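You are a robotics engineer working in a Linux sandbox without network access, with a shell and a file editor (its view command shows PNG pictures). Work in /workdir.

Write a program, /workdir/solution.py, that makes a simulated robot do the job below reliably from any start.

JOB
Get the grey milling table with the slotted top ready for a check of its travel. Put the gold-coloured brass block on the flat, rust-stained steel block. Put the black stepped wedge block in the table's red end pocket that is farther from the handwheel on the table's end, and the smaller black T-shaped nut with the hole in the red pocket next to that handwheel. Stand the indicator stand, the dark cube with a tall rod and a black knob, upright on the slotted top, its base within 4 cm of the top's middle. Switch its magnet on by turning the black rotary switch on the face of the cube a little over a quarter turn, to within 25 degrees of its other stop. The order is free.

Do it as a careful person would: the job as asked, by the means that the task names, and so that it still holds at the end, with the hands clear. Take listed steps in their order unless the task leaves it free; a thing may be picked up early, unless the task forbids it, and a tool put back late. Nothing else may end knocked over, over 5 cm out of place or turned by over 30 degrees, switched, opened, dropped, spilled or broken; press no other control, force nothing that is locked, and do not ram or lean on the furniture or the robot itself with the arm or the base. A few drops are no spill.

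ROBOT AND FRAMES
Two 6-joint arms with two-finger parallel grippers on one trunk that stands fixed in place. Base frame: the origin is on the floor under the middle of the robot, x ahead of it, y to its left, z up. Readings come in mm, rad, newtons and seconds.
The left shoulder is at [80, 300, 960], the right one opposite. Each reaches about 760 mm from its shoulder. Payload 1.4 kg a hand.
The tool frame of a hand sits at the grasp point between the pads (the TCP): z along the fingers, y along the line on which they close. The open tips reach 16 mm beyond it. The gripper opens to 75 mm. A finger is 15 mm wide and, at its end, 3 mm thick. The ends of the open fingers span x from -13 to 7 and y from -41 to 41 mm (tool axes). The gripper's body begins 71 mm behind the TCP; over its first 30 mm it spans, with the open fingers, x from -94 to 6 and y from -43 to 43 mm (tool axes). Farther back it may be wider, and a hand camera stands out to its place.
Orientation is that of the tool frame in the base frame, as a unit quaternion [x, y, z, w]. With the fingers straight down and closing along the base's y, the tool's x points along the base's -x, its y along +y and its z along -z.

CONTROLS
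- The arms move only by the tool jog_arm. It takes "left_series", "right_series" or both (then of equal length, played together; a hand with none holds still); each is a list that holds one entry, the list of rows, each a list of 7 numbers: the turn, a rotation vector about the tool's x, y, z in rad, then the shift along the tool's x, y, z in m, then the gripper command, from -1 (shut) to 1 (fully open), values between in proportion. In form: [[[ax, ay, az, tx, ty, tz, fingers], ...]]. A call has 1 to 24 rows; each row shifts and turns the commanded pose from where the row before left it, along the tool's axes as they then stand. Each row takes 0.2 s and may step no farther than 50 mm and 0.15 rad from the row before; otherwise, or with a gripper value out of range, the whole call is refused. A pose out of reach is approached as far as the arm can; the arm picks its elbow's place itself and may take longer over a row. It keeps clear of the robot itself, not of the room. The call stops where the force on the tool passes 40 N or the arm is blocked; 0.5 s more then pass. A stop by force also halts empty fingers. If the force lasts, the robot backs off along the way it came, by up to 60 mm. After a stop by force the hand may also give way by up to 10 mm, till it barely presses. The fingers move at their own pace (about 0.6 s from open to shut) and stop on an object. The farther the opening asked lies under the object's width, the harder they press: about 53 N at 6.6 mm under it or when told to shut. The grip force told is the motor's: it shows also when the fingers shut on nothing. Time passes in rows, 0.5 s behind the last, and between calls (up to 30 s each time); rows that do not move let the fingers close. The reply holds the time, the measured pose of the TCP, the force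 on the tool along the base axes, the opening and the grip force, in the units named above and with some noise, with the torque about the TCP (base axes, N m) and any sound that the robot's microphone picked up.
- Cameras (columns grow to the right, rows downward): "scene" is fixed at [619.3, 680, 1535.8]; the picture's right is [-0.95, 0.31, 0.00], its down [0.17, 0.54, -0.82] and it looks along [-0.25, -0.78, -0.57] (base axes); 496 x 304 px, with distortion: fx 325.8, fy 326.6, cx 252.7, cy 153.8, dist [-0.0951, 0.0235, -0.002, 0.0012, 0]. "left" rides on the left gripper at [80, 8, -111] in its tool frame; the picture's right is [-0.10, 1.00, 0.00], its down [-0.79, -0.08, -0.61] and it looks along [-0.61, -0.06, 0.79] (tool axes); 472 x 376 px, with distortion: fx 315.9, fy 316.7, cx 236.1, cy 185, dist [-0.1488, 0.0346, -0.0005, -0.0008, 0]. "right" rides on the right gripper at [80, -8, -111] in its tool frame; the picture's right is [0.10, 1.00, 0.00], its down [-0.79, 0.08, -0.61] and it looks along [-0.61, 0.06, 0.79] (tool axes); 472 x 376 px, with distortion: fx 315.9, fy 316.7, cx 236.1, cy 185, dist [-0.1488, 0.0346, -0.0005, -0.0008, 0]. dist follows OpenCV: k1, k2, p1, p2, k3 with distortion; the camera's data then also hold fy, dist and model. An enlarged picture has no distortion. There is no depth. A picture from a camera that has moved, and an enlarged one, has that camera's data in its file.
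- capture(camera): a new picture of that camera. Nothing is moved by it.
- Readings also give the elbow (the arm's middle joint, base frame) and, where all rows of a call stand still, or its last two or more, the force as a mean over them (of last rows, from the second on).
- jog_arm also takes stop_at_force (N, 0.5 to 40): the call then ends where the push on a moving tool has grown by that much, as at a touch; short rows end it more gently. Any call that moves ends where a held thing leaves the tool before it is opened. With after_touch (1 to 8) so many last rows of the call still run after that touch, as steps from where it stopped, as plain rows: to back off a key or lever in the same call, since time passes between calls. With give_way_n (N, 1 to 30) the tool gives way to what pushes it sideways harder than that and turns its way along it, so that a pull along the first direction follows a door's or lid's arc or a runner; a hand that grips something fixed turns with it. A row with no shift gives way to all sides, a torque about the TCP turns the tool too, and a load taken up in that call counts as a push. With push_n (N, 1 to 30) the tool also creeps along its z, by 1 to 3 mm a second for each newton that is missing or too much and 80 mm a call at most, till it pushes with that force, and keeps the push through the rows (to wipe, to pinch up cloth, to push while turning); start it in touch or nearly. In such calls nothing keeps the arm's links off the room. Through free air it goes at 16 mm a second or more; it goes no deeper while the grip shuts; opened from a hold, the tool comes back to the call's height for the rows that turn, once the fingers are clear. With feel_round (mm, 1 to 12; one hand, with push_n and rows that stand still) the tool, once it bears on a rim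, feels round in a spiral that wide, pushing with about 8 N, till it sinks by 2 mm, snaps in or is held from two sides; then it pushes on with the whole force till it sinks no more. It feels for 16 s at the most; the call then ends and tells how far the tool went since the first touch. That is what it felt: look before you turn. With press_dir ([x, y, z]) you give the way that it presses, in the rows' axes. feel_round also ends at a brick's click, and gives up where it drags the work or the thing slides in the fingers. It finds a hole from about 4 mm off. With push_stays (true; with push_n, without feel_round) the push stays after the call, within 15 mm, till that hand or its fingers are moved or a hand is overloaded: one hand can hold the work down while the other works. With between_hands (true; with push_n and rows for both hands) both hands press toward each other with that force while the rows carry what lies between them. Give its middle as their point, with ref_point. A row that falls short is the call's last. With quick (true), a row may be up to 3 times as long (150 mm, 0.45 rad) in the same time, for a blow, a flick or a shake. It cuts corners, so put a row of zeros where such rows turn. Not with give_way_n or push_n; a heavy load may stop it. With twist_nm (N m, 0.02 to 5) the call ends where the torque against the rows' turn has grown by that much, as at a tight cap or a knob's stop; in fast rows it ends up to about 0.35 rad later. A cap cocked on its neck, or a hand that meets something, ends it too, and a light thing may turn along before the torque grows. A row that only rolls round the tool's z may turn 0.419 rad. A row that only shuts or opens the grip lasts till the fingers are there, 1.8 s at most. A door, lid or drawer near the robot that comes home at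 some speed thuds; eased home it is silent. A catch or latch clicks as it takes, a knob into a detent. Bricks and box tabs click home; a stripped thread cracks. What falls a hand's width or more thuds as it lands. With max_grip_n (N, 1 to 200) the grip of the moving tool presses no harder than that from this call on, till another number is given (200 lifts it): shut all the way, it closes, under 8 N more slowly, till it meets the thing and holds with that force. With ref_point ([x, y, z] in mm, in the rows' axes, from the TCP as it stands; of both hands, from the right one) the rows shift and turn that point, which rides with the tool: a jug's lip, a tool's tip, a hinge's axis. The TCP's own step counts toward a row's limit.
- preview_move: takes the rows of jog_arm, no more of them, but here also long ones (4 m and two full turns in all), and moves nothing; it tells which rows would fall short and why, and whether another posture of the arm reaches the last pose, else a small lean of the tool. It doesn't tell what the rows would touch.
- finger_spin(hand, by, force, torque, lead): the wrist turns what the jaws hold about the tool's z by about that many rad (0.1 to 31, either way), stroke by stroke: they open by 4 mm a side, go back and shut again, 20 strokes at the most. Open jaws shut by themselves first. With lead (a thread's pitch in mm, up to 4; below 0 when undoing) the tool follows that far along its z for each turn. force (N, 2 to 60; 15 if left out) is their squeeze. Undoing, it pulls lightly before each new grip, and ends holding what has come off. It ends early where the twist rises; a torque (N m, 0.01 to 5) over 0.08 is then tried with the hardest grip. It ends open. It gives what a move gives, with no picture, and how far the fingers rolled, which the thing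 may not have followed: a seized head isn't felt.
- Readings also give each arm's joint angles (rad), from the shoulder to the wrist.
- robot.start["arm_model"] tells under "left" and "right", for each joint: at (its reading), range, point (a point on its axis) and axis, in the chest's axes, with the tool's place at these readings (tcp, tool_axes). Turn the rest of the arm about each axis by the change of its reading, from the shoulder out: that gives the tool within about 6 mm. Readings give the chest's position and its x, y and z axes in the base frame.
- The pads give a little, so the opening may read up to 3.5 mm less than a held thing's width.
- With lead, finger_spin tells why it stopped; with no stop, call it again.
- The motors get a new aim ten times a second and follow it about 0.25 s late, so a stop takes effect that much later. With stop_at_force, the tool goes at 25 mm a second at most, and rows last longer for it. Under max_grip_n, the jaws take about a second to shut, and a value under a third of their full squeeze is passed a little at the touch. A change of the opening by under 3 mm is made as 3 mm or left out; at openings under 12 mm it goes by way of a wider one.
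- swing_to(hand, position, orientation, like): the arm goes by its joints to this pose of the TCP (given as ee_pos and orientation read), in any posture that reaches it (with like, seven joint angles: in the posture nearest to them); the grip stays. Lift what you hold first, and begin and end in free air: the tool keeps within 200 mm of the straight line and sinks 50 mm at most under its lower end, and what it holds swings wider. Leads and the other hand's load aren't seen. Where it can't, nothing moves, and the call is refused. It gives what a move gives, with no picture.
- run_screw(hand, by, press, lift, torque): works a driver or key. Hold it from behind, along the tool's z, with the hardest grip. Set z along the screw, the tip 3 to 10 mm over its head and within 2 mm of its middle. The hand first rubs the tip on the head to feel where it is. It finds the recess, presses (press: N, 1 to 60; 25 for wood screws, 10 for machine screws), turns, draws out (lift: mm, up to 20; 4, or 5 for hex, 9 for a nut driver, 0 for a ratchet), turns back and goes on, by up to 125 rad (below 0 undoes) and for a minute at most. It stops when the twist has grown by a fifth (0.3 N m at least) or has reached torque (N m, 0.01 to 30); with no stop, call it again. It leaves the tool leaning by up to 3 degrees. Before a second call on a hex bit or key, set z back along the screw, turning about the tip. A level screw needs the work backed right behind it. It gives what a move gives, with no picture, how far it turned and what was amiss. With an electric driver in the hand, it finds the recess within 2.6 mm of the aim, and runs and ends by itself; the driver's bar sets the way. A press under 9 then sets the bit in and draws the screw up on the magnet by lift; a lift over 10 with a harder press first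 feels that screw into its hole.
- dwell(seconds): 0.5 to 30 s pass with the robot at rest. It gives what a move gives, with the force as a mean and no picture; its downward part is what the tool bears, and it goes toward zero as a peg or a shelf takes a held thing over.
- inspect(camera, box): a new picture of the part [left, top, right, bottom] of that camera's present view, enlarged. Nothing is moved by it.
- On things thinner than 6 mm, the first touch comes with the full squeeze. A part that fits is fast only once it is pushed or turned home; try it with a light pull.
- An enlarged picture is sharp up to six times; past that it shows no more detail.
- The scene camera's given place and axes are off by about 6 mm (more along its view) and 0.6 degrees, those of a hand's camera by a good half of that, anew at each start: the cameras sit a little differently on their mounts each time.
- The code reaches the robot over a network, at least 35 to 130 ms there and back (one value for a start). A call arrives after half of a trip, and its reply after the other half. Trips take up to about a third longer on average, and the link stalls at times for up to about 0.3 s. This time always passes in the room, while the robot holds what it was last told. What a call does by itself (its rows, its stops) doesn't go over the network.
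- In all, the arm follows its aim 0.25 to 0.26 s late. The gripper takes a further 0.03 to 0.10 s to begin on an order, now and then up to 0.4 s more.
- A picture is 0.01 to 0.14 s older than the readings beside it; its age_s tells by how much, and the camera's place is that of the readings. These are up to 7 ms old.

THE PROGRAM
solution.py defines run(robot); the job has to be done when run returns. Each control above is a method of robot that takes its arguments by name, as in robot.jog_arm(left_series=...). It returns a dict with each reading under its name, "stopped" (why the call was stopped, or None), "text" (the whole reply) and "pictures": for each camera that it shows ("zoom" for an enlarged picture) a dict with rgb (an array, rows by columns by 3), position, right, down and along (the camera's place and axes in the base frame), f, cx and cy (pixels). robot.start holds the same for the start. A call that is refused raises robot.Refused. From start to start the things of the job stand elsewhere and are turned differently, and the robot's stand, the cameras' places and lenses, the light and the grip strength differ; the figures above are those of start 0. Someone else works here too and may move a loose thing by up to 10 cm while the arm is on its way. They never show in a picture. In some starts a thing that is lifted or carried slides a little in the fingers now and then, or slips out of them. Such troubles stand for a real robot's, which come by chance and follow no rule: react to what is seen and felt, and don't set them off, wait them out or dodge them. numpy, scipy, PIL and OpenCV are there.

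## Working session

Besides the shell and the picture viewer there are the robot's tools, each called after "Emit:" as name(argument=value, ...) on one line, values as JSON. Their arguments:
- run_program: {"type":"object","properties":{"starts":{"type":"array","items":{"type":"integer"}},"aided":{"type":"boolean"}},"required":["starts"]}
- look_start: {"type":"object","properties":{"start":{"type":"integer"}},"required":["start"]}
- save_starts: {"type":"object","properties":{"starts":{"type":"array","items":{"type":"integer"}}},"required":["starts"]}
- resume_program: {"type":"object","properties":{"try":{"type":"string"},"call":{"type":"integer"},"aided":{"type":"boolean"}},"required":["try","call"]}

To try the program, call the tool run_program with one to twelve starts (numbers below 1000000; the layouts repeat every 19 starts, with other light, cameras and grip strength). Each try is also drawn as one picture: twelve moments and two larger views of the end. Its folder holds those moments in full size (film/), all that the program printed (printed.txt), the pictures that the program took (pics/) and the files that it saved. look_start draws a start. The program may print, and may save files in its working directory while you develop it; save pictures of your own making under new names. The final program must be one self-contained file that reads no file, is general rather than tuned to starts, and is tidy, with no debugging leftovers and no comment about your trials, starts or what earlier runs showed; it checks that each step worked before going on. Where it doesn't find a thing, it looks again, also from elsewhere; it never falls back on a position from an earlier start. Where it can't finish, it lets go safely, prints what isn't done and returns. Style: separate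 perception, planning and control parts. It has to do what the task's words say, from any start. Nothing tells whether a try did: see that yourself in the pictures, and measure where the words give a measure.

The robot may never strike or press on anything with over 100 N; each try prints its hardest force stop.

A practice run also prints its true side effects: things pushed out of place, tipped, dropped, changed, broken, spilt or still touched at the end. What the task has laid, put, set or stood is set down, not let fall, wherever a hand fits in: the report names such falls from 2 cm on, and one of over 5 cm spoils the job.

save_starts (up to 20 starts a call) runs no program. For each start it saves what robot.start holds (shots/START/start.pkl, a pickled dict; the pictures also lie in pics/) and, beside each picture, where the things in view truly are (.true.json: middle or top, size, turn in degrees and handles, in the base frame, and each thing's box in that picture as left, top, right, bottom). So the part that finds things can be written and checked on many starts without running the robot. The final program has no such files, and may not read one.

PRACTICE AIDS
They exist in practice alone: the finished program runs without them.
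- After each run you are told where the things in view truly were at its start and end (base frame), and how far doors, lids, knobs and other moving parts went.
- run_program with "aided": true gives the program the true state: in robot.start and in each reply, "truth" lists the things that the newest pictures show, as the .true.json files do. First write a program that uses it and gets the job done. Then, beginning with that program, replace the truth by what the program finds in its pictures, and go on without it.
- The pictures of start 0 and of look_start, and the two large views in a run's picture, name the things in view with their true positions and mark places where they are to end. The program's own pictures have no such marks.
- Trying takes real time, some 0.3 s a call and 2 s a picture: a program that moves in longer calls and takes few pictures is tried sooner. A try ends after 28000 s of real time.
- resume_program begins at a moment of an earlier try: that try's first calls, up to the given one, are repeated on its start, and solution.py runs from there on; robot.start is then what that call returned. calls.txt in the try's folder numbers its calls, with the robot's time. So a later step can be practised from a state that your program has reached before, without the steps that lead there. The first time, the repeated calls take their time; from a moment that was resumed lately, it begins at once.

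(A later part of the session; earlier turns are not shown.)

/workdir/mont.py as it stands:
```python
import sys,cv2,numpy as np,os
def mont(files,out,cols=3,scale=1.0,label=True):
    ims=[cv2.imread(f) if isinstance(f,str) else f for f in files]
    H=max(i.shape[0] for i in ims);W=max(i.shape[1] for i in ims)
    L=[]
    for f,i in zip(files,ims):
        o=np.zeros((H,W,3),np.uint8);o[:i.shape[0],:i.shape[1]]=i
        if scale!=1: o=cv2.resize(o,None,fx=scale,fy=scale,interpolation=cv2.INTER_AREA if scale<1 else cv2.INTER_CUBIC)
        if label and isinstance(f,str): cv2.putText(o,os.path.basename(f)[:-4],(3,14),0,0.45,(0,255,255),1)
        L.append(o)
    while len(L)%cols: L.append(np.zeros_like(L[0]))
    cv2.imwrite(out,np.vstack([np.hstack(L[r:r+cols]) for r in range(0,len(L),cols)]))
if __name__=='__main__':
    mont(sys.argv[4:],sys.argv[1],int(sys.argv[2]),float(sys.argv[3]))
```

```bash
cd /workdir/dev; cat p6_arm.py p7_plan.py
```

```text
# ---------------------------------------------------------------- planning: the arm

JOINTS = [0, 1, 3, 4, 5, 6]     # the third of the seven readings belongs to no joint
STRAIGHT = np.array([0, 0, np.pi / 2, 0, np.pi / 2, 0])    # upper arm up, the rest pointing ahead


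def rotate_about(axis, angles):
    cross = np.cross(np.eye(3), axis)
    return (np.eye(3) + np.sin(angles)[..., None, None] * cross
            + (1 - np.cos(angles))[..., None, None] * (cross @ cross))


class Arm:
    """Kinematics of one arm. All methods take single values or stacks of them."""

    def __init__(self, start, side):
        self.footing, self.offsets = np.eye(4), np.zeros(6)
        model = start["arm_model"][side]
        chest = pose(start["chest position"], np.transpose(start["chest axes"]))
        self.limits = np.array(model["range"])[JOINTS]
        self.at = np.array(model["at"])[JOINTS]
        self.points = place(chest, np.array(model["point"])[JOINTS])
        self.axes = unit(np.array(model["axis"])[JOINTS] @ chest[:3, :3].T)
        self.tool = chest @ pose(model["tcp"], Rotation.from_matrix(np.transpose(model["tool_axes"])).as_matrix())
        self.tool, self.points, self.axes = self.chain(STRAIGHT)
        self.at = STRAIGHT
        self.base = self.points[0]
        self.wrist = np.array([self.points[4, 0], *self.points[5, 1:]])
        self.wrist_in_tool = place(inverse(self.tool), self.wrist)
        self.senses = np.sign([self.axes[0, 2], 1, 1, 1, self.axes[4, 2], self.axes[5, 0]])

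    def corrected(self, errors):
        """This arm with its foot nudged by errors[:6] and errors[6:] added to its joint readings."""
        arm = copy.copy(self)
        arm.footing, arm.offsets = nudged(pose(self.base), errors[:6]) @ pose(-self.base), errors[6:]
        return arm

    def chain(self, joints):
        """The tool's pose, and each joint's point and axis."""
        joints = np.asarray(joints, float) + self.offsets
        rotation = np.broadcast_to(self.footing[:3, :3], (*joints.shape[:-1], 3, 3))
        offset = np.broadcast_to(self.footing[:3, 3], (*joints.shape[:-1], 3))
        points, axes = [], []
        for i, (point, axis) in enumerate(zip(self.points, self.axes)):
            points.append(rotation @ point + offset)
            axes.append(rotation @ axis)
            rotation = rotation @ rotate_about(axis, joints[..., i] - self.at[i])
            offset = points[-1] - rotation @ point
        tool = np.zeros((*joints.shape[:-1], 4, 4))
        tool[..., :3, :3] = rotation @ self.tool[:3, :3]
        tool[..., :3, 3] = rotation @ self.tool[:3, 3] + offset
        tool[..., 3, 3] = 1
        return tool, np.stack(points, -2), np.stack(axes, -2)

    def forward(self, joints):
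        return self.chain(joints)[0]

    def solve(self, tool):
        """Elbow-up joint angles for the pose, and the room (rad) left to the nearest joint limit."""
        tool = inverse(self.footing) @ tool
        x_axis, z_axis = tool[..., :3, 0], tool[..., :3, 2]
        wrist = tool[..., :3, :3] @ self.wrist_in_tool + tool[..., :3, 3] - self.base
        swing = np.arctan2(wrist[..., 1], wrist[..., 0])
        outward = np.stack([np.cos(swing), np.sin(swing), 0 * swing], -1)
        pitch = np.arctan2(-z_axis[..., 2], (z_axis * outward).sum(-1))
        bend = np.arcsin(np.clip((z_axis * np.cross(Z, outward)).sum(-1), -1, 1))
        below = -np.sin(pitch)[..., None] * outward - np.cos(pitch)[..., None] * Z
        roll = np.arctan2((np.cross(below, x_axis) * z_axis).sum(-1), (below * x_axis).sum(-1))
        shoulder, elbow, knuckle = ((point - self.base) @ [1, 0, 1j] for point in self.points[1:4])
        goal = ((wrist * outward).sum(-1) + 1j * wrist[..., 2] - shoulder
                - (self.wrist[0] - self.points[3, 0]) * np.exp(-1j * pitch))
        upper, fore = elbow - shoulder, knuckle - elbow
        cosine = (abs(goal) ** 2 - abs(upper) ** 2 - abs(fore) ** 2) / (2 * abs(upper) * abs(fore))
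        flex = np.arccos(np.clip(cosine, -1, 1))
        lean = np.angle(upper) - np.angle(goal / (abs(upper) + abs(fore) * np.exp(-1j * flex)))
        fold = flex - np.angle(upper / fore)
        angles = np.stack([swing, wrap(lean), fold, pitch - wrap(lean) - fold, bend, roll], -1)
        joints = STRAIGHT + self.senses * angles - self.offsets
        room = np.minimum(joints - self.limits[:, 0], self.limits[:, 1] - joints).min(-1)
        return joints, np.minimum(room, np.where(cosine < 1, 0.5 * (flex - 0.15), 1 - cosine))


FINGERS_DOWN = np.diag([-1.0, 1.0, -1.0])


def tool_axes(heading, tilt, lean=0.0):
    """The fingers tilt from straight down toward the heading, the camera trailing; lean slopes the jaws."""
    heading, tilt, lean = np.broadcast_arrays(heading, tilt, lean)
    return rotate_about(Z, heading) @ rotate_about(X, lean) @ rotate_about(-Y, tilt) @ FINGERS_DOWN


def to_polar(arm, tool):
    """Bearing, radius and height about the arm's foot, heading from the bearing, tilt and lean."""
    x, y = tool[:2, 3] - arm.base[:2]
    heading, lean, pitch = Rotation.from_matrix(tool[:3, :3] @ FINGERS_DOWN).as_euler("ZXY")
    bearing = np.arctan2(y, x)
    return np.array([bearing, np.hypot(x, y), tool[2, 3], wrap(heading - bearing), -pitch, lean])


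def from_polar(arm, polar):
    bearing, radius, height, heading, tilt, lean = np.moveaxis(np.asarray(polar, float), -1, 0)
    tool = np.tile(np.eye(4), (*bearing.shape, 1, 1))
    tool[..., :3, :3] = tool_axes(bearing + heading, tilt, lean)
    tool[..., :3, 3] = np.stack([arm.base[0] + radius * np.cos(bearing),
                                 arm.base[1] + radius * np.sin(bearing), height], -1)
    return tool


# ---------------------------------------------------------------- planning: clearance

def finger_balls():
    """Balls (x, y from the pad, z, radius) that fill a finger."""
    balls, z = [], 14.5
    while z > -58:
        low, high, thick = (np.interp(-z, -FINGER_CUTS[:, 0], FINGER_CUTS[:, i]) for i in (1, 2, 3))
        radius = thick / 2
        count = int((high - low - thick) / max(1.5 * radius, 5)) + 2
        balls += [(x, radius, z, radius) for x in np.linspace(low + radius, high - radius, count)]
        z -= max(1.3 * radius, 4)
    return np.array([*balls, *[(x, 16, -62, 12) for x in (-78, -58, -38, -18, 0)]])


FINGER_BALLS = finger_balls()
BODY_BALLS = np.array([*[(x, y, -82, 14) for x, y in grid(np.linspace(-82, -6, 5), (-31, -10, 10, 31))],
                       *[(-44, 0, z, 32) for z in (-110, -135, -160)], (-82, 0, -108, 20),
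                       *[(x, 0, -120, 9) for x in np.arange(-5, 70, 12)], (86, 0, -120, 20)])


def hand_balls(opening):
    """Balls that fill the hand, with a margin that grows with the distance from the tips."""
    fingers = FINGER_BALLS + [0, opening / 2, 0, 0]
    balls = np.vstack([fingers, fingers * [1, -1, 1, 1], BODY_BALLS])
    balls[:, 3] += 0.04 * np.hypot(balls[:, 0], balls[:, 2] - TIP)
    return balls


def load_balls(thing, frame):
    """Points all over the thing at that pose, as balls without a radius."""
    points = []
    for low, high in thing.boxes:
        lattice = grid(*[np.linspace(a, b, int((b - a) / 16) + 2) for a, b in zip(low, high)])
        points.append(lattice[(np.isclose(lattice, low) | np.isclose(lattice, high)).any(1)])
    points = place(frame, np.vstack(points))
    return np.c_[points, np.zeros(len(points))]


def arm_balls(arm, joints):
    """Balls round the forearm and the wrist motors, in the base frame."""
    _, points, axes = arm.chain(joints)
    motor = axes[..., 4, :] * arm.senses[4]
    centres = [points[..., 2, :] + part * (points[..., 3, :] - points[..., 2, :]) for part in np.linspace(0, 1, 7)]
    centres += [points[..., 4, :] + reach * motor for reach in (-35, 0, 25)]
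    centres.append((points[..., 3, :] + points[..., 4, :]) / 2)
    return np.stack(centres, -2), np.array([45.0] * 7 + [38.0] * 4)


@dataclass
class Block:
    """A box that is in the way."""
    frame: np.ndarray
    low: tuple
    high: tuple
    margin: float = 0.0

    def distance(self, points):
        beyond = (np.abs(place(inverse(self.frame), points) - np.add(self.low, self.high) / 2)
                  - np.subtract(self.high, self.low) / 2)
        outside = np.maximum(beyond, 0)
        inside = np.minimum(np.maximum(np.maximum(beyond[..., 0], beyond[..., 1]), beyond[..., 2]), 0)
        return np.sqrt(np.einsum("...i,...i", outside, outside)) + inside - self.margin


FAR_ENOUGH = 40.0


def gaps(frames, balls, blocks):
    """For each of a stack of frames, the least gap between the blocks and the balls that ride in it."""
    centres = balls[:, :3] @ np.swapaxes(frames[:, :3, :3], 1, 2) + frames[:, None, :3, 3]
    middle = (balls[:, :3].min(0) + balls[:, :3].max(0)) / 2
    radius = (np.linalg.norm(balls[:, :3] - middle, axis=1) + balls[:, 3]).max()
    middles, least = frames[:, :3, :3] @ middle + frames[:, :3, 3], np.full(len(frames), FAR_ENOUGH)
    for block in blocks:
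        near = block.distance(middles) - radius < least
        least[near] = np.minimum(least[near], (block.distance(centres[near]) - balls[:, 3]).min(1))
    return least


def clearance(arm, joints, balls, blocks):
    """For each posture, the least gap between the blocks and the arm with these tool-frame balls."""
    links, radii = arm_balls(arm, joints)
    return np.min([gaps(arm.forward(joints), balls, blocks),
                   *[(block.distance(links) - radii).min(1) for block in blocks]], 0)


def furniture(table):
    """The milling table with its slides, wheels and screws, and the bench under it."""
    bench = -TABLE_HEIGHT
    return [*[Block(table, low, high) for low, high in TABLE_BOXES],
            Block(table, (-150, -215, bench - 60), (900, 1200, bench)),
            Block(table, (-135, -130, bench), (135, 135, -42), 4),
            Block(table, (-115, -60, bench), (-80, 65, -17), 6),
            Block(table, (-185, -45, -112), (-110, 60, -22), 8),
            Block(table, (-240, 20, -95), (-170, 55, -62), 8),
            Block(table, (-55, -245, -50), (55, -220, -3), 1),
            Block(table, (-45, -300, -68), (45, -262, 22), 6),
            Block(table, (0, -360, -65), (35, -290, -35), 8)]


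def blocks_of(thing, frame, margin=3.0):
    return [Block(frame, low, high, margin) for low, high in thing.boxes]


# ---------------------------------------------------------------- planning: paths

POLAR_SCALE = np.array([450, 1, 1, 150, 150, 150])     # makes the polar coordinates about millimetres
PATH_GAP, LEAST_ROOM = 12.0, 0.09


def plan_path(arm, start, goal, balls, blocks, carrying):
    """Polar waypoints of a free path. A load keeps its attitude and stays as low as it can."""
    ends = np.array([start, goal])
    joints, end_room = arm.solve(ends)
    end_gaps, least_room = clearance(arm, joints, balls, blocks), min(LEAST_ROOM / 2, end_room.min() - 0.01)

    def free(polar):
        tools = from_polar(arm, polar)
        joints, room = arm.solve(tools)
        away = np.linalg.norm(tools[:, None, :3, 3] - ends[:, :3, 3], axis=2)
        needed = np.minimum((end_gaps - 1 + 0.15 * np.maximum(away - 10, 0)).min(1), PATH_GAP)
        return (room > least_room) & (clearance(arm, joints, balls, blocks) > needed)

    first, last = to_polar(arm, start), to_polar(arm, goal)
    random, count = np.random.default_rng(0), 500
    parts = np.clip(random.uniform(-0.3, 1.3, (count, 1)) + random.normal(0, 0.2, (count, 6)), 0, 1)
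    low, high = np.array([[-0.3, -160, -20, -0.5, -0.3, 0], [0.3, 50, 170, 0.5, 0.6, 0]])
    detours = random.uniform(low, high, (count, 6)) * random.random((count, 1)) * (random.random((count, 6)) < 0.6)
    detours[:, 4] *= not carrying
    nodes = first + parts * (last - first) + detours
    nodes = np.vstack([first, last, nodes[free(nodes)][:200]])
    lengths = np.linalg.norm((nodes[:, None] - nodes) * POLAR_SCALE, axis=2)
    heights = (nodes[:, None, 2] + nodes[:, 2]) / 2 - nodes[:, 2].min()
    costs, checked = lengths * (1 + carrying * heights / 80) + 25, set()
    for _ in range(1500):
        total, before = dijkstra(costs, indices=0, return_predecessors=True)
        if not np.isfinite(total[1]):
            break
        route = [1]
        while route[0]:
            route.insert(0, before[route[0]])
        for a, b in zip(route, route[1:]):
            if (a, b) not in checked and not free(np.linspace(nodes[a], nodes[b], int(lengths[a, b] / 12) + 3)).all():
                costs[a, b] = costs[b, a] = np.inf
                break
            checked.add((a, b))
        else:
            return nodes[route]
    raise Failure("there is no free path")


def paced(waypoints, scale, stride):
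    """Points along the straight pieces, at most stride apart and closer together near both ends."""
    marks = np.r_[0, np.cumsum(np.linalg.norm(np.diff(waypoints, axis=0) * scale, axis=1) + 1e-6)]
    pace = np.ones(int(np.ceil(marks[-1] / stride + 1.5)))
    for index, slow in enumerate((0.35, 0.7)[:len(pace) // 2]):
        pace[index] = pace[-1 - index] = slow
    along = np.cumsum(pace) / pace.sum() * marks[-1]
    return np.stack([np.interp(along, marks, column) for column in np.transpose(waypoints)], 1)


def straight_line(start, goal, stride):
    change = difference(goal, start)
    return [nudged(start, step) for step in paced(np.array([0 * change, change]), np.repeat([1, 200], 3), stride)]


# ---------------------------------------------------------------- planning: grasps and placements

@dataclass
class Grasp:
    tool: np.ndarray     # in the frame of the thing's foot, while it is held
    grip: Grip
    cost: float = 0.0
    skew: float = 0.0    # by how much the closing jaws turn the thing

    @property
    def taking(self):
        """The tool before the jaws close."""
        return level_pose(0, 0, 0, self.skew) @ self.tool

    @property
    def opening(self):
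        return min(self.grip.width + 28 + 30 * abs(self.skew), FULL_OPENING)

    @property
    def release(self):
        return self.grip.width + 5


@dataclass
class Placement:
    foot: np.ndarray
    cost: float = 0.0
    lift: float = 25.0     # the height from which the thing is lowered


def grasps_of(thing, skews=(0,)):
    """All ways to take the thing as it lies, with level jaws."""
    grasps = []
    for grip in thing.grips:
        axis, centre = thing.rest[:3, :3] @ grip.axis, place(thing.rest, grip.centre)
        if abs(axis[2]) > 0.1:
            continue
        for side, tilt in grid((-1, 1), thing.tilts):
            rotation = tool_axes(np.arctan2(axis[1], axis[0]) + side * np.pi / 2, tilt)
            tool = pose(centre - rotation[:, 2] * (TIP - grip.depth), rotation)
            tips = place(tool, [(x, 0, TIP) for x in FINGER_CUTS[0, 1:3]])[:, 2].min()
            cost = grip.cost + ((tilt - thing.tilts[0]) / np.ptp(thing.tilts) * 2.5 - 1) ** 2
            grasps += [Grasp(shifted(tool, Z * max(grip.lowest - tips, 0)), grip, cost + 15 * abs(skew), skew)
                       for skew in skews]
    return grasps


def standing_off(tool):
    """The pose from which the open hand comes to a grasp, and to which it goes back."""
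    return shifted(tool, Z * 14 - tool[..., :3, 2] * 32)


def reach_costs(arm, tools, balls, blocks):
    """For each tool pose, how awkward it is; infinite where it is out of reach or touches something."""
    joints, room = arm.solve(tools)
    costs, within = np.full(room.shape, np.inf), room > LEAST_ROOM
    if within.any():
        gap = clearance(arm, joints[within], balls, blocks)
        cramped = (np.maximum(0.3 - room[within], 0) / 0.15) ** 2 + np.maximum(1 - gap / 4, 0) ** 2
        costs[within] = np.where(gap > 0, cramped, np.inf)
    return costs


def site_costs(arm, grasps, placements, blocks, taking):
    """For each grasp and placement, the cost of taking the thing up there, or of setting it down."""
    tools = np.array([grasp.taking if taking else grasp.tool for grasp in grasps])
    tools = np.array([p.foot for p in placements]) @ tools[:, None]
    raised = shifted(tools, np.outer([p.lift for p in placements], Z))
    openings = np.array([grasp.opening if taking else grasp.grip.width for grasp in grasps])
    costs = np.zeros(tools.shape[:2])
    for opening in set(openings):
        for stage, weight in ((tools, 1.0), (raised, 0.3), (standing_off(tools), 0.3)):
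            possible = np.isfinite(costs) & (openings == opening)[:, None]
            costs[possible] += weight * reach_costs(arm, stage[possible], hand_balls(opening), blocks)
    return costs


def vacant(thing, placements, blocks):
    """The placements at which the thing would touch none of the blocks."""
    if not placements:
        return []
    free = gaps(np.array([p.foot for p in placements]), load_balls(thing, thing.rest), blocks) > 3
    return [placement for placement, is_free in zip(placements, free) if is_free]


@dataclass
class Leg:
    """One hand takes the thing with one grasp and sets it down at the placement."""
    hand: object
    grasp: Grasp
    placement: Placement
    cost: float


LEG_COST = 4.0


def plan_legs(thing, hands, goals, stopovers, blocks):
    """First legs of the ways to bring the thing to a goal in up to three legs, the best first."""
    def taking(hand, grasps, places):
        return LEG_COST + np.c_[[grasp.cost for grasp in grasps]] + site_costs(hand.arm, grasps, places, blocks, True)

    def setting(hand, grasps, places):
        return site_costs(hand.arm, grasps, places, blocks, False) + [placement.cost for placement in places]

    def legs_to(places, remaining):
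        for hand in hands:
            costs = taking(hand, first, [Placement(thing.foot)])[:, 0]
            usable = [index for index in np.argsort(costs)[:60] if np.isfinite(costs[index])]
            if usable:
                totals = costs[usable, None] + setting(hand, [first[i] for i in usable], places) + remaining
                yield from (Leg(hand, first[i], places[total.argmin()], total.min()) for i, total in zip(usable, totals))

    if not goals:
        return []
    first, later = grasps_of(thing, np.multiply(thing.skews, DEG)), grasps_of(thing)
    legs = list(legs_to(goals, 0))
    if stopovers and legs and min(leg.cost for leg in legs) > 2.5 * LEG_COST:
        retaking = np.array([taking(hand, later, stopovers) for hand in hands])
        stopping = np.array([setting(hand, later, stopovers) for hand in hands])
        ending = np.array([setting(hand, later, goals).min(1) for hand in hands])
        remaining = np.full(len(stopovers), np.inf)
        for _ in range(2):
            remaining = (retaking + np.minimum(ending, (stopping + remaining).min(2))[..., None]).min((0, 1))
        legs += legs_to(stopovers, remaining)
    return sorted([leg for leg in legs if np.isfinite(leg.cost)], key=lambda leg: leg.cost)


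def way_out(thing, foot, lift, blocks):
    """The shortest level shift after which the thing can be lifted without touching the blocks."""
    balls = load_balls(thing, thing.rest)
    shifts = [reach * turn(Z * angle)[0] for reach in (0, 15, 30, 45, 60) for angle in np.arange(0, 360, 30) * DEG]
    start = gaps(shifted(foot, Z * 4)[None], balls, blocks)[0]
    for shift in shifts:
        sliding = gaps(np.array([shifted(foot, Z * 4 + part * shift) for part in np.linspace(0, 1, 6)]), balls, blocks)
        rising = gaps(np.array([shifted(foot, shift + Z * z) for z in np.arange(8, lift + 8, 6)]), balls, blocks)
        if sliding.min() > min(start, 3) - 0.5 and rising.min() > (6 if shift.any() else 1):
            return shift
    raise Failure(f"the {thing.name} is hemmed in")


# ---------------------------------------------------------------- planning: the switch

SWITCH_TILTS = np.array([20, 26, 32, 38]) * DEG
SWITCH_OPENING = 30.0


def switch_grasp(tilt):
    """The tool in the blade's frame: the jaws across the blade, the hand raised toward its upper end."""
    rotation = turn(-X * tilt) @ np.c_[Y, -X, Z]
    foremost = place(pose(rotation=rotation), [(x, 0, TIP) for x in FINGER_CUTS[0, 1:3]])
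    corner = foremost[foremost[:, 2].argmax()]
    return pose([0, 2, -BLADE_FOOT - 1.5] - corner, rotation)


def switch_costs(arm, stands, blocks):
    """For each pose of the stand and each tilt, the cost of turning the switch through."""
    blades = np.array([blade_pose(np.eye(4), turned) for turned in np.linspace(0, SWITCH_TRAVEL, 5)])
    tools = stands[:, None, None] @ blades @ np.array([switch_grasp(tilt) for tilt in SWITCH_TILTS])[:, None]
    tools = np.concatenate([tools, tools[:, :, [0, -1]] @ pose(-Z * 30)], 2)
    costs = reach_costs(arm, tools, hand_balls(SWITCH_OPENING), blocks)
    return costs.max(2) + costs.mean(2) + SWITCH_TILTS
```

```bash
cd /workdir/dev; cat p8_hand.py x_debug.py lib.py
```

```text
# ---------------------------------------------------------------- control: one hand

class Calibration:
    """A Kalman filter for the difference between a hand's read pose and its true one.

    The errors are those of the arm's foot, of its joint readings, and a rest that belongs to the posture.
    """
    PRIOR = spreads([12] * 3, [0.6 * DEG] * 3, [2 * DEG] * 6, [1.3] * 3, [0.3 * DEG] * 3)

    def __init__(self, nominal):
        self.nominal = nominal
        self.errors, self.covariance = np.zeros(18), self.PRIOR.copy()
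        self.posture = np.zeros(6)

    @property
    def arm(self):
        return self.nominal.corrected(self.errors[:12])

    def true_pose(self, reading, change=0.0):
        errors = self.errors + change
        return nudged(self.nominal.corrected(errors[:12]).forward(self.nominal.solve(reading)[0]), errors[12:])

    def reading_for(self, tool):
        return self.nominal.forward(self.arm.solve(nudged(tool, -self.errors[12:]))[0])

    def move_to(self, reading):
        """The part that belongs to the posture fades as the arm leaves it."""
        posture = self.nominal.solve(reading)[0]
        kept = np.repeat([1, np.exp(-np.linalg.norm(posture - self.posture) / 0.8 - 0.03)], [12, 6])
        self.errors = self.errors * kept
        self.covariance = self.covariance * np.outer(kept, kept) + self.PRIOR * (1 - kept ** 2)
        self.posture = posture

    def slopes(self, reading, mount):
        frame, steps = self.true_pose(reading) @ mount, np.sqrt(self.PRIOR) / 100
        return np.stack([difference(self.true_pose(reading, step) @ mount, frame) / step.sum() for step in steps], 1)

    def doubt(self, reading, mount):
        """The covariance of the pose of something that is mounted on the tool."""
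        slopes = self.slopes(reading, mount)
        return slopes @ self.covariance @ slopes.T

    def learn(self, reading, mount, fit):
        slopes, doubt = self.slopes(reading, mount), self.doubt(reading, mount)
        gain = self.covariance @ slopes.T @ np.linalg.inv(doubt)
        self.errors = self.errors + gain @ fit.parameters[:6]
        self.covariance = self.covariance - gain @ (doubt - fit.covariance[:6, :6]) @ gain.T


class Stopped(Failure):
    """The robot ended a move early."""


class Hand:
    """Moves one hand to true poses, and corrects its readings by what its camera sees."""

    def __init__(self, robot, side):
        self.robot, self.side = robot, side
        self.calibration = Calibration(Arm(robot.start, side))
        self.take_readings(robot.start)
        self.command = self.reading
        self.lag = np.zeros(6)     # by how much the command has to lead the reading
        self.jaws = self.opening
        self.mount = inverse(self.reading) @ View(robot.start["pictures"][side]).told
        self.mount_measured = False
        self.load, self.grasp = None, None

    @property
    def arm(self):
        return self.calibration.arm

    @property
    def tool(self):
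        return self.calibration.true_pose(self.reading)

    @property
    def aim(self):
        return self.calibration.true_pose(nudged(self.command, -self.lag))

    def take_readings(self, reply):
        rotation = Rotation.from_quat(reply[f"{self.side}_orientation"]).as_matrix()
        self.reading = pose(reply[f"{self.side}_ee_pos"], rotation)
        self.opening = reply[f"{self.side}_opening"]
        self.force = np.array(reply[f"{self.side}_contact_force"])

    def send(self, commands, **options):
        rows, fingers = [], float(np.clip(2 * self.jaws / FULL_OPENING - 1, -1, 1))
        for command in commands:
            change = difference(command, self.command)
            count = int(max(np.linalg.norm(change[:3]) / 45, np.linalg.norm(change[3:]) / 0.14)) + 1
            for _ in range(count):
                step = inverse(self.command) @ nudged(self.command, change / count)
                rows.append([*turn_vector(step).tolist(), *(step[:3, 3] / 1000).tolist(), fingers])
                self.command = nudged(self.command, change / count)
        for first in range(0, len(rows), 24):
            reply = self.robot.jog_arm(**{f"{self.side}_series": [rows[first:first + 24]]}, **options)
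            self.take_readings(reply)
            if reply["stopped"]:
                self.command, self.lag = self.reading, np.zeros(6)
                raise Stopped(f"the {self.side} hand stopped: {reply['stopped']}")

    def follow(self, tools, **options):
        self.send([nudged(self.calibration.reading_for(tool), self.lag) for tool in tools], **options)

    def line(self, tool, stride=10.0, **options):
        self.follow(straight_line(self.aim, tool, stride), **options)

    def travel(self, waypoints, stride):
        self.follow(from_polar(self.arm, paced(waypoints, [480, 1, 1, 260, 260, 260], stride)))

    def settle(self, tool, tolerance=1.0):
        """Leads the command until the soft joints have truly brought the tool there."""
        for _ in range(4):
            error = difference(self.calibration.reading_for(tool), self.reading)
            if np.linalg.norm(error * np.repeat([1, 60], 3)) < tolerance:
                return
            self.lag = self.lag + 0.8 * np.clip(error, *np.outer([-1, 1], np.repeat([8, 0.04], 3)))
            self.follow([tool])

    def set_jaws(self, opening):
        self.jaws = opening
        self.send([self.command])

    def balls(self):
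        balls = hand_balls(self.opening)
        if self.load:
            balls = np.vstack([balls, load_balls(self.load, inverse(self.grasp.tool) @ self.load.rest)])
        return balls

    def picture(self):
        """The camera's view, at the pose that the calibration expects."""
        view = View(self.robot.capture(camera=self.side)["pictures"][self.side])
        if not self.mount_measured and not self.load:
            mount = measure_mount(view, self.reading, self.opening)
            self.mount, self.mount_measured = self.mount if mount is None else mount, mount is not None
        self.calibration.move_to(self.reading)
        view.pose, view.fixtures = self.tool @ self.mount, hand_fixtures(self.mount, self.opening)
        if self.load:
            view.fixtures.append((self.load.shape, inverse(self.grasp.tool @ self.mount) @ self.load.rest))
        return view

    def doubt(self):
        return self.calibration.doubt(self.reading, self.mount)

    def learn(self, view, fit):
        self.calibration.learn(self.reading, self.mount, fit)
        view.pose = self.tool @ self.mount

    def look(self, scene):
        """Takes a picture and corrects the calibration by the table, if it shows."""
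        view = self.picture()
        fit = fit_camera(view, self.doubt(), scene.table, scene.blockers(None)[1:])
        if fit:
            self.learn(view, fit)
        return view, fit is not None

    def look_at(self, scene, thing):
        """Brings the thing's pose up to date from a picture; tells whether it was seen near its place."""
        view, _ = self.look(scene)
        blockers = scene.blockers(thing)
        fit, sighting = fit_thing(view, self.doubt(), thing, thing.frame, blockers)
        if sighting.quality < SURE:
            other = best_sighting(scene, view, thing, [thing.rest], Area(thing.foot, (30, 30)))
            if other.quality > sighting.quality + 0.05:
                fit, sighting = fit_thing(view, self.doubt(), thing, other.frame, blockers)
        if sighting.quality < LIKELY:
            return False
        self.learn(view, fit)
        thing.frame = sighting.frame
        return True


# ---- development only
import pickle, time as _time, traceback
np.set_printoptions(precision=1, suppress=True, linewidth=200)
NM={'brass block':'brass block','steel block':'steel block','wedge block':'step block','T-nut':'T-slot nut','indicator stand':'magnetic indicator stand'}
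DBG={'n':0,'calls':0,'truth':{},'back':None,'t0':_time.time(),'job':None,'pics':0}
LOG=open('log.txt','w')
def log(*a): print('[%d %ds]'%(DBG['calls'],_time.time()-DBG['t0']),*a,file=LOG,flush=True)
def v6(d): return '%s %s'%(d[:3],d[3:]/DEG)
def draw(view,items,scale=1,gain=1.0):
    im=cv2.resize(np.clip(view.rgb[...,::-1]*gain,0,255).astype(np.uint8),None,fx=scale,fy=scale,interpolation=cv2.INTER_CUBIC)
    for k,(shape,frame) in enumerate(items):
        o=outline_of(view,shape,frame,max(0.5,5/scale/view.scale(frame[:3,3])))
        for p in view.project(place(frame,o.points)):
            x,y=((p+0.5)*scale-0.5).round().astype(int)
            if 0<=x<im.shape[1] and 0<=y<im.shape[0]: im[y,x]=[(0,255,0),(255,255,0),(0,255,255),(255,0,255)][k%4]
    return im
def keep(name,view,items,**extra):
    name='d%03d_%s'%(DBG['calls'],name); cv2.imwrite(name+'.png',draw(view,items))
    pickle.dump(dict(pic=view.raw,pose=view.pose,**extra),open(name+'.pkl','wb'))
def err(thing,frame):
    t=DBG['truth'].get(NM[thing.name])
    if t is None or frame is None or DBG['back'] is None: return ''
    F=DBG['back']@frame; c=(thing.shape.corners.min(0)+thing.shape.corners.max(0))/2*[0,0,1]
    return 'err %s %.0f tilt %s'%(place(F,c)-t['centre'],wrap(yaw_of(F)-t['yaw']*DEG,thing.period)/DEG,t.get('tilt'))
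class Spy:
    def __init__(s,robot): s.r=robot; s.start=robot.start; s.Refused=robot.Refused; s.note(robot.start)
    def note(s,r):
        for t in r.get('truth') or []: DBG['truth'][t['name']]=t
    def __getattr__(s,name):
        def call(**k):
            DBG['calls']+=1; r=getattr(s.r,name)(**k); s.note(r); DBG['reply']=r
            if r.get('stopped'): log('STOPPED',r['text'][:400])
            for w in ('sound','thud','click'):
                if w in r['text']: log('SOUND',[l for l in r['text'].split('\n') if w in l]); break
            return r
        return call
def spy(owner,name,after=None,before=None):
    f=getattr(owner,name) if owner else globals()[name]
    def g(*a,**k):
        if before: before(*a,**k)
        r=f(*a,**k)
        if after: after(r,*a,**k)
        return r
    if owner: setattr(owner,name,g)
    else: globals()[name]=g
spy(View,'__init__',lambda r,s,p:setattr(s,'raw',p))
def _table(T,cam):
    th=DBG['truth']
    if 'left red pocket' in th and 'right red pocket' in th:
        DBG['back']=pose((np.array(th['left red pocket']['top'])+th['right red pocket']['top'])/2+[0,0,16])@inverse(T)
    log('table',T[:3,3],'%.1f'%(yaw_of(T)/DEG)); pickle.dump(dict(table=T,camera=cam.overview.pose,told=cam.overview.told,truth=dict(th)),open('table.pkl','wb'))
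spy(SceneCamera,'find_table',_table)
def _ex(r,s,thing,frame,rest): log('  examine',thing.name,'%.2f'%r.quality,'' if r.frame is None else place(inverse(s.table),r.frame[:3,3]),err(thing,r.frame))
spy(Scene,'examine',_ex)
def _zoom(view,s,points): pickle.dump(dict(pic=view.raw,pose=view.pose,points=points),open('z%03d.pkl'%DBG['calls'],'wb'))
spy(SceneCamera,'zoom',_zoom)
spy(Scene,'survey',lambda r,s:log('survey',[(t.name[:5],None if t.frame is None else (*place(inverse(s.table),t.frame[:3,3]).round().tolist(),round(yaw_of(t.frame)/DEG))) for t in s.things]))
spy(None,'measure_mount',lambda r,view,tool,op:log('mount',None if r is None else r[:3,3]))
_locate=locate
def locate(t,p): DBG['fit']=f=_locate(t,p); return f
def _cam(r,view,doubt,table,blockers):
    f=DBG['fit']; log('  camera','OK' if r else 'NO','%.2f'%f.support[0],f.counts[0],v6(f.parameters),'sd',v6(np.sqrt(np.diag(doubt))))
    e=view.pose; view.pose=nudged(e,f.parameters); keep('cam',view,[(TABLE_RIMS,table)],expected=e,doubt=doubt,table=table); view.pose=e
spy(None,'fit_camera',_cam)
def _thing(r,view,doubt,thing,frame,blockers):
    f,s=r; log('  thing',thing.name,'%.2f (%.2f)'%(s.quality,f.support[0]),f.counts[0],'cam',v6(f.parameters[:6]),'moved',f.parameters[6:9],'%.0f'%(f.parameters[9]/DEG),err(thing,s.frame))
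    e=view.pose; view.pose=nudged(e,f.parameters[:6]); keep('thing',view,[(thing.shape,s.frame)],expected=e,doubt=doubt,name_=thing.name,frame=frame,found=s.frame); view.pose=e
spy(None,'fit_thing',_thing)
def _sw(r,view,stand):
    log('  switch %.0f'%(r[0]/DEG),r[1][:3,3]-stand[:3,3],'%.2f'%r[2],'truth',DBG['truth'].get('magnet switch',{}).get('now')); keep('switch',view,[(BLADE_SHAPE,blade_pose(r[1],r[0]))],stand=stand)
spy(None,'fit_switch',_sw)
def _send(r,s,commands,**k): log('    %s %d'%(s.side[0],len(commands)),'at',s.tool[:3,3],'c-r',v6(difference(s.command,s.reading)),'lag',s.lag[:3],'F',s.force,'open %.1f'%s.opening)
spy(Hand,'send',_send)
def _legs(r,thing,hands,goals,stop,blocks):
    if not r: return log('plan',thing.name,'none',len(goals))
    l=r[0]; T=DBG['job'].scene.table; p=to_polar(l.hand.arm,thing.foot@l.grasp.tool)
    log('plan',thing.name,l.hand.side,'cost %.1f'%l.cost,'width',l.grasp.grip.width,'tilt %.0f head %.0f'%(p[4]/DEG,p[3]/DEG),'to',place(inverse(T),l.placement.foot[:3,3]),'%.0f'%(yaw_of(l.placement.foot)/DEG),'goal' if any(l.placement is g for g in goals) else 'stop')
spy(None,'plan_legs',_legs)
for _n in ('take','lift','set_down','switch_on','calibrate','recover'):
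    spy(Job,_n,before=lambda *a,_n=_n,**k:log('==',_n))
spy(Job,'__init__',lambda r,s,robot:DBG.__setitem__('job',s))
spy(Failure,'__init__',lambda r,s,*a:log('FAILURE',type(s).__name__,*a))
_run=run
def run(robot):
    try: _run(Spy(robot))
    except Exception: log(traceback.format_exc()); print(traceback.format_exc()[-600:])
    log('end')
import glob,os,pickle,sys,json
D=os.path.dirname(os.path.abspath(__file__))
for f in sorted(glob.glob(D+'/p[0-9]*_*.py')): exec(compile(open(f).read(),f,'exec'))
sys.path.insert(0,D+'/..')
from mont import mont
np.set_printoptions(precision=2,suppress=True,linewidth=180)
def draw(view,items,scale=1,gain=1.0):
    im=cv2.resize(np.clip(view.rgb[...,::-1]*gain,0,255).astype(np.uint8),None,fx=scale,fy=scale,interpolation=cv2.INTER_CUBIC)
    for k,(shape,frame) in enumerate(items):
        o=outline_of(view,shape,frame,max(0.5,5/scale/view.scale(frame[:3,3])))
        for p in view.project(place(frame,o.points)):
            x,y=((p+0.5)*scale-0.5).round().astype(int)
            if 0<=x<im.shape[1] and 0<=y<im.shape[0]: im[y,x]=[(0,255,0),(255,255,0),(0,255,255),(255,0,255)][k%4]
    return im
def truth(lst): return {t['name']:t for t in lst}
```

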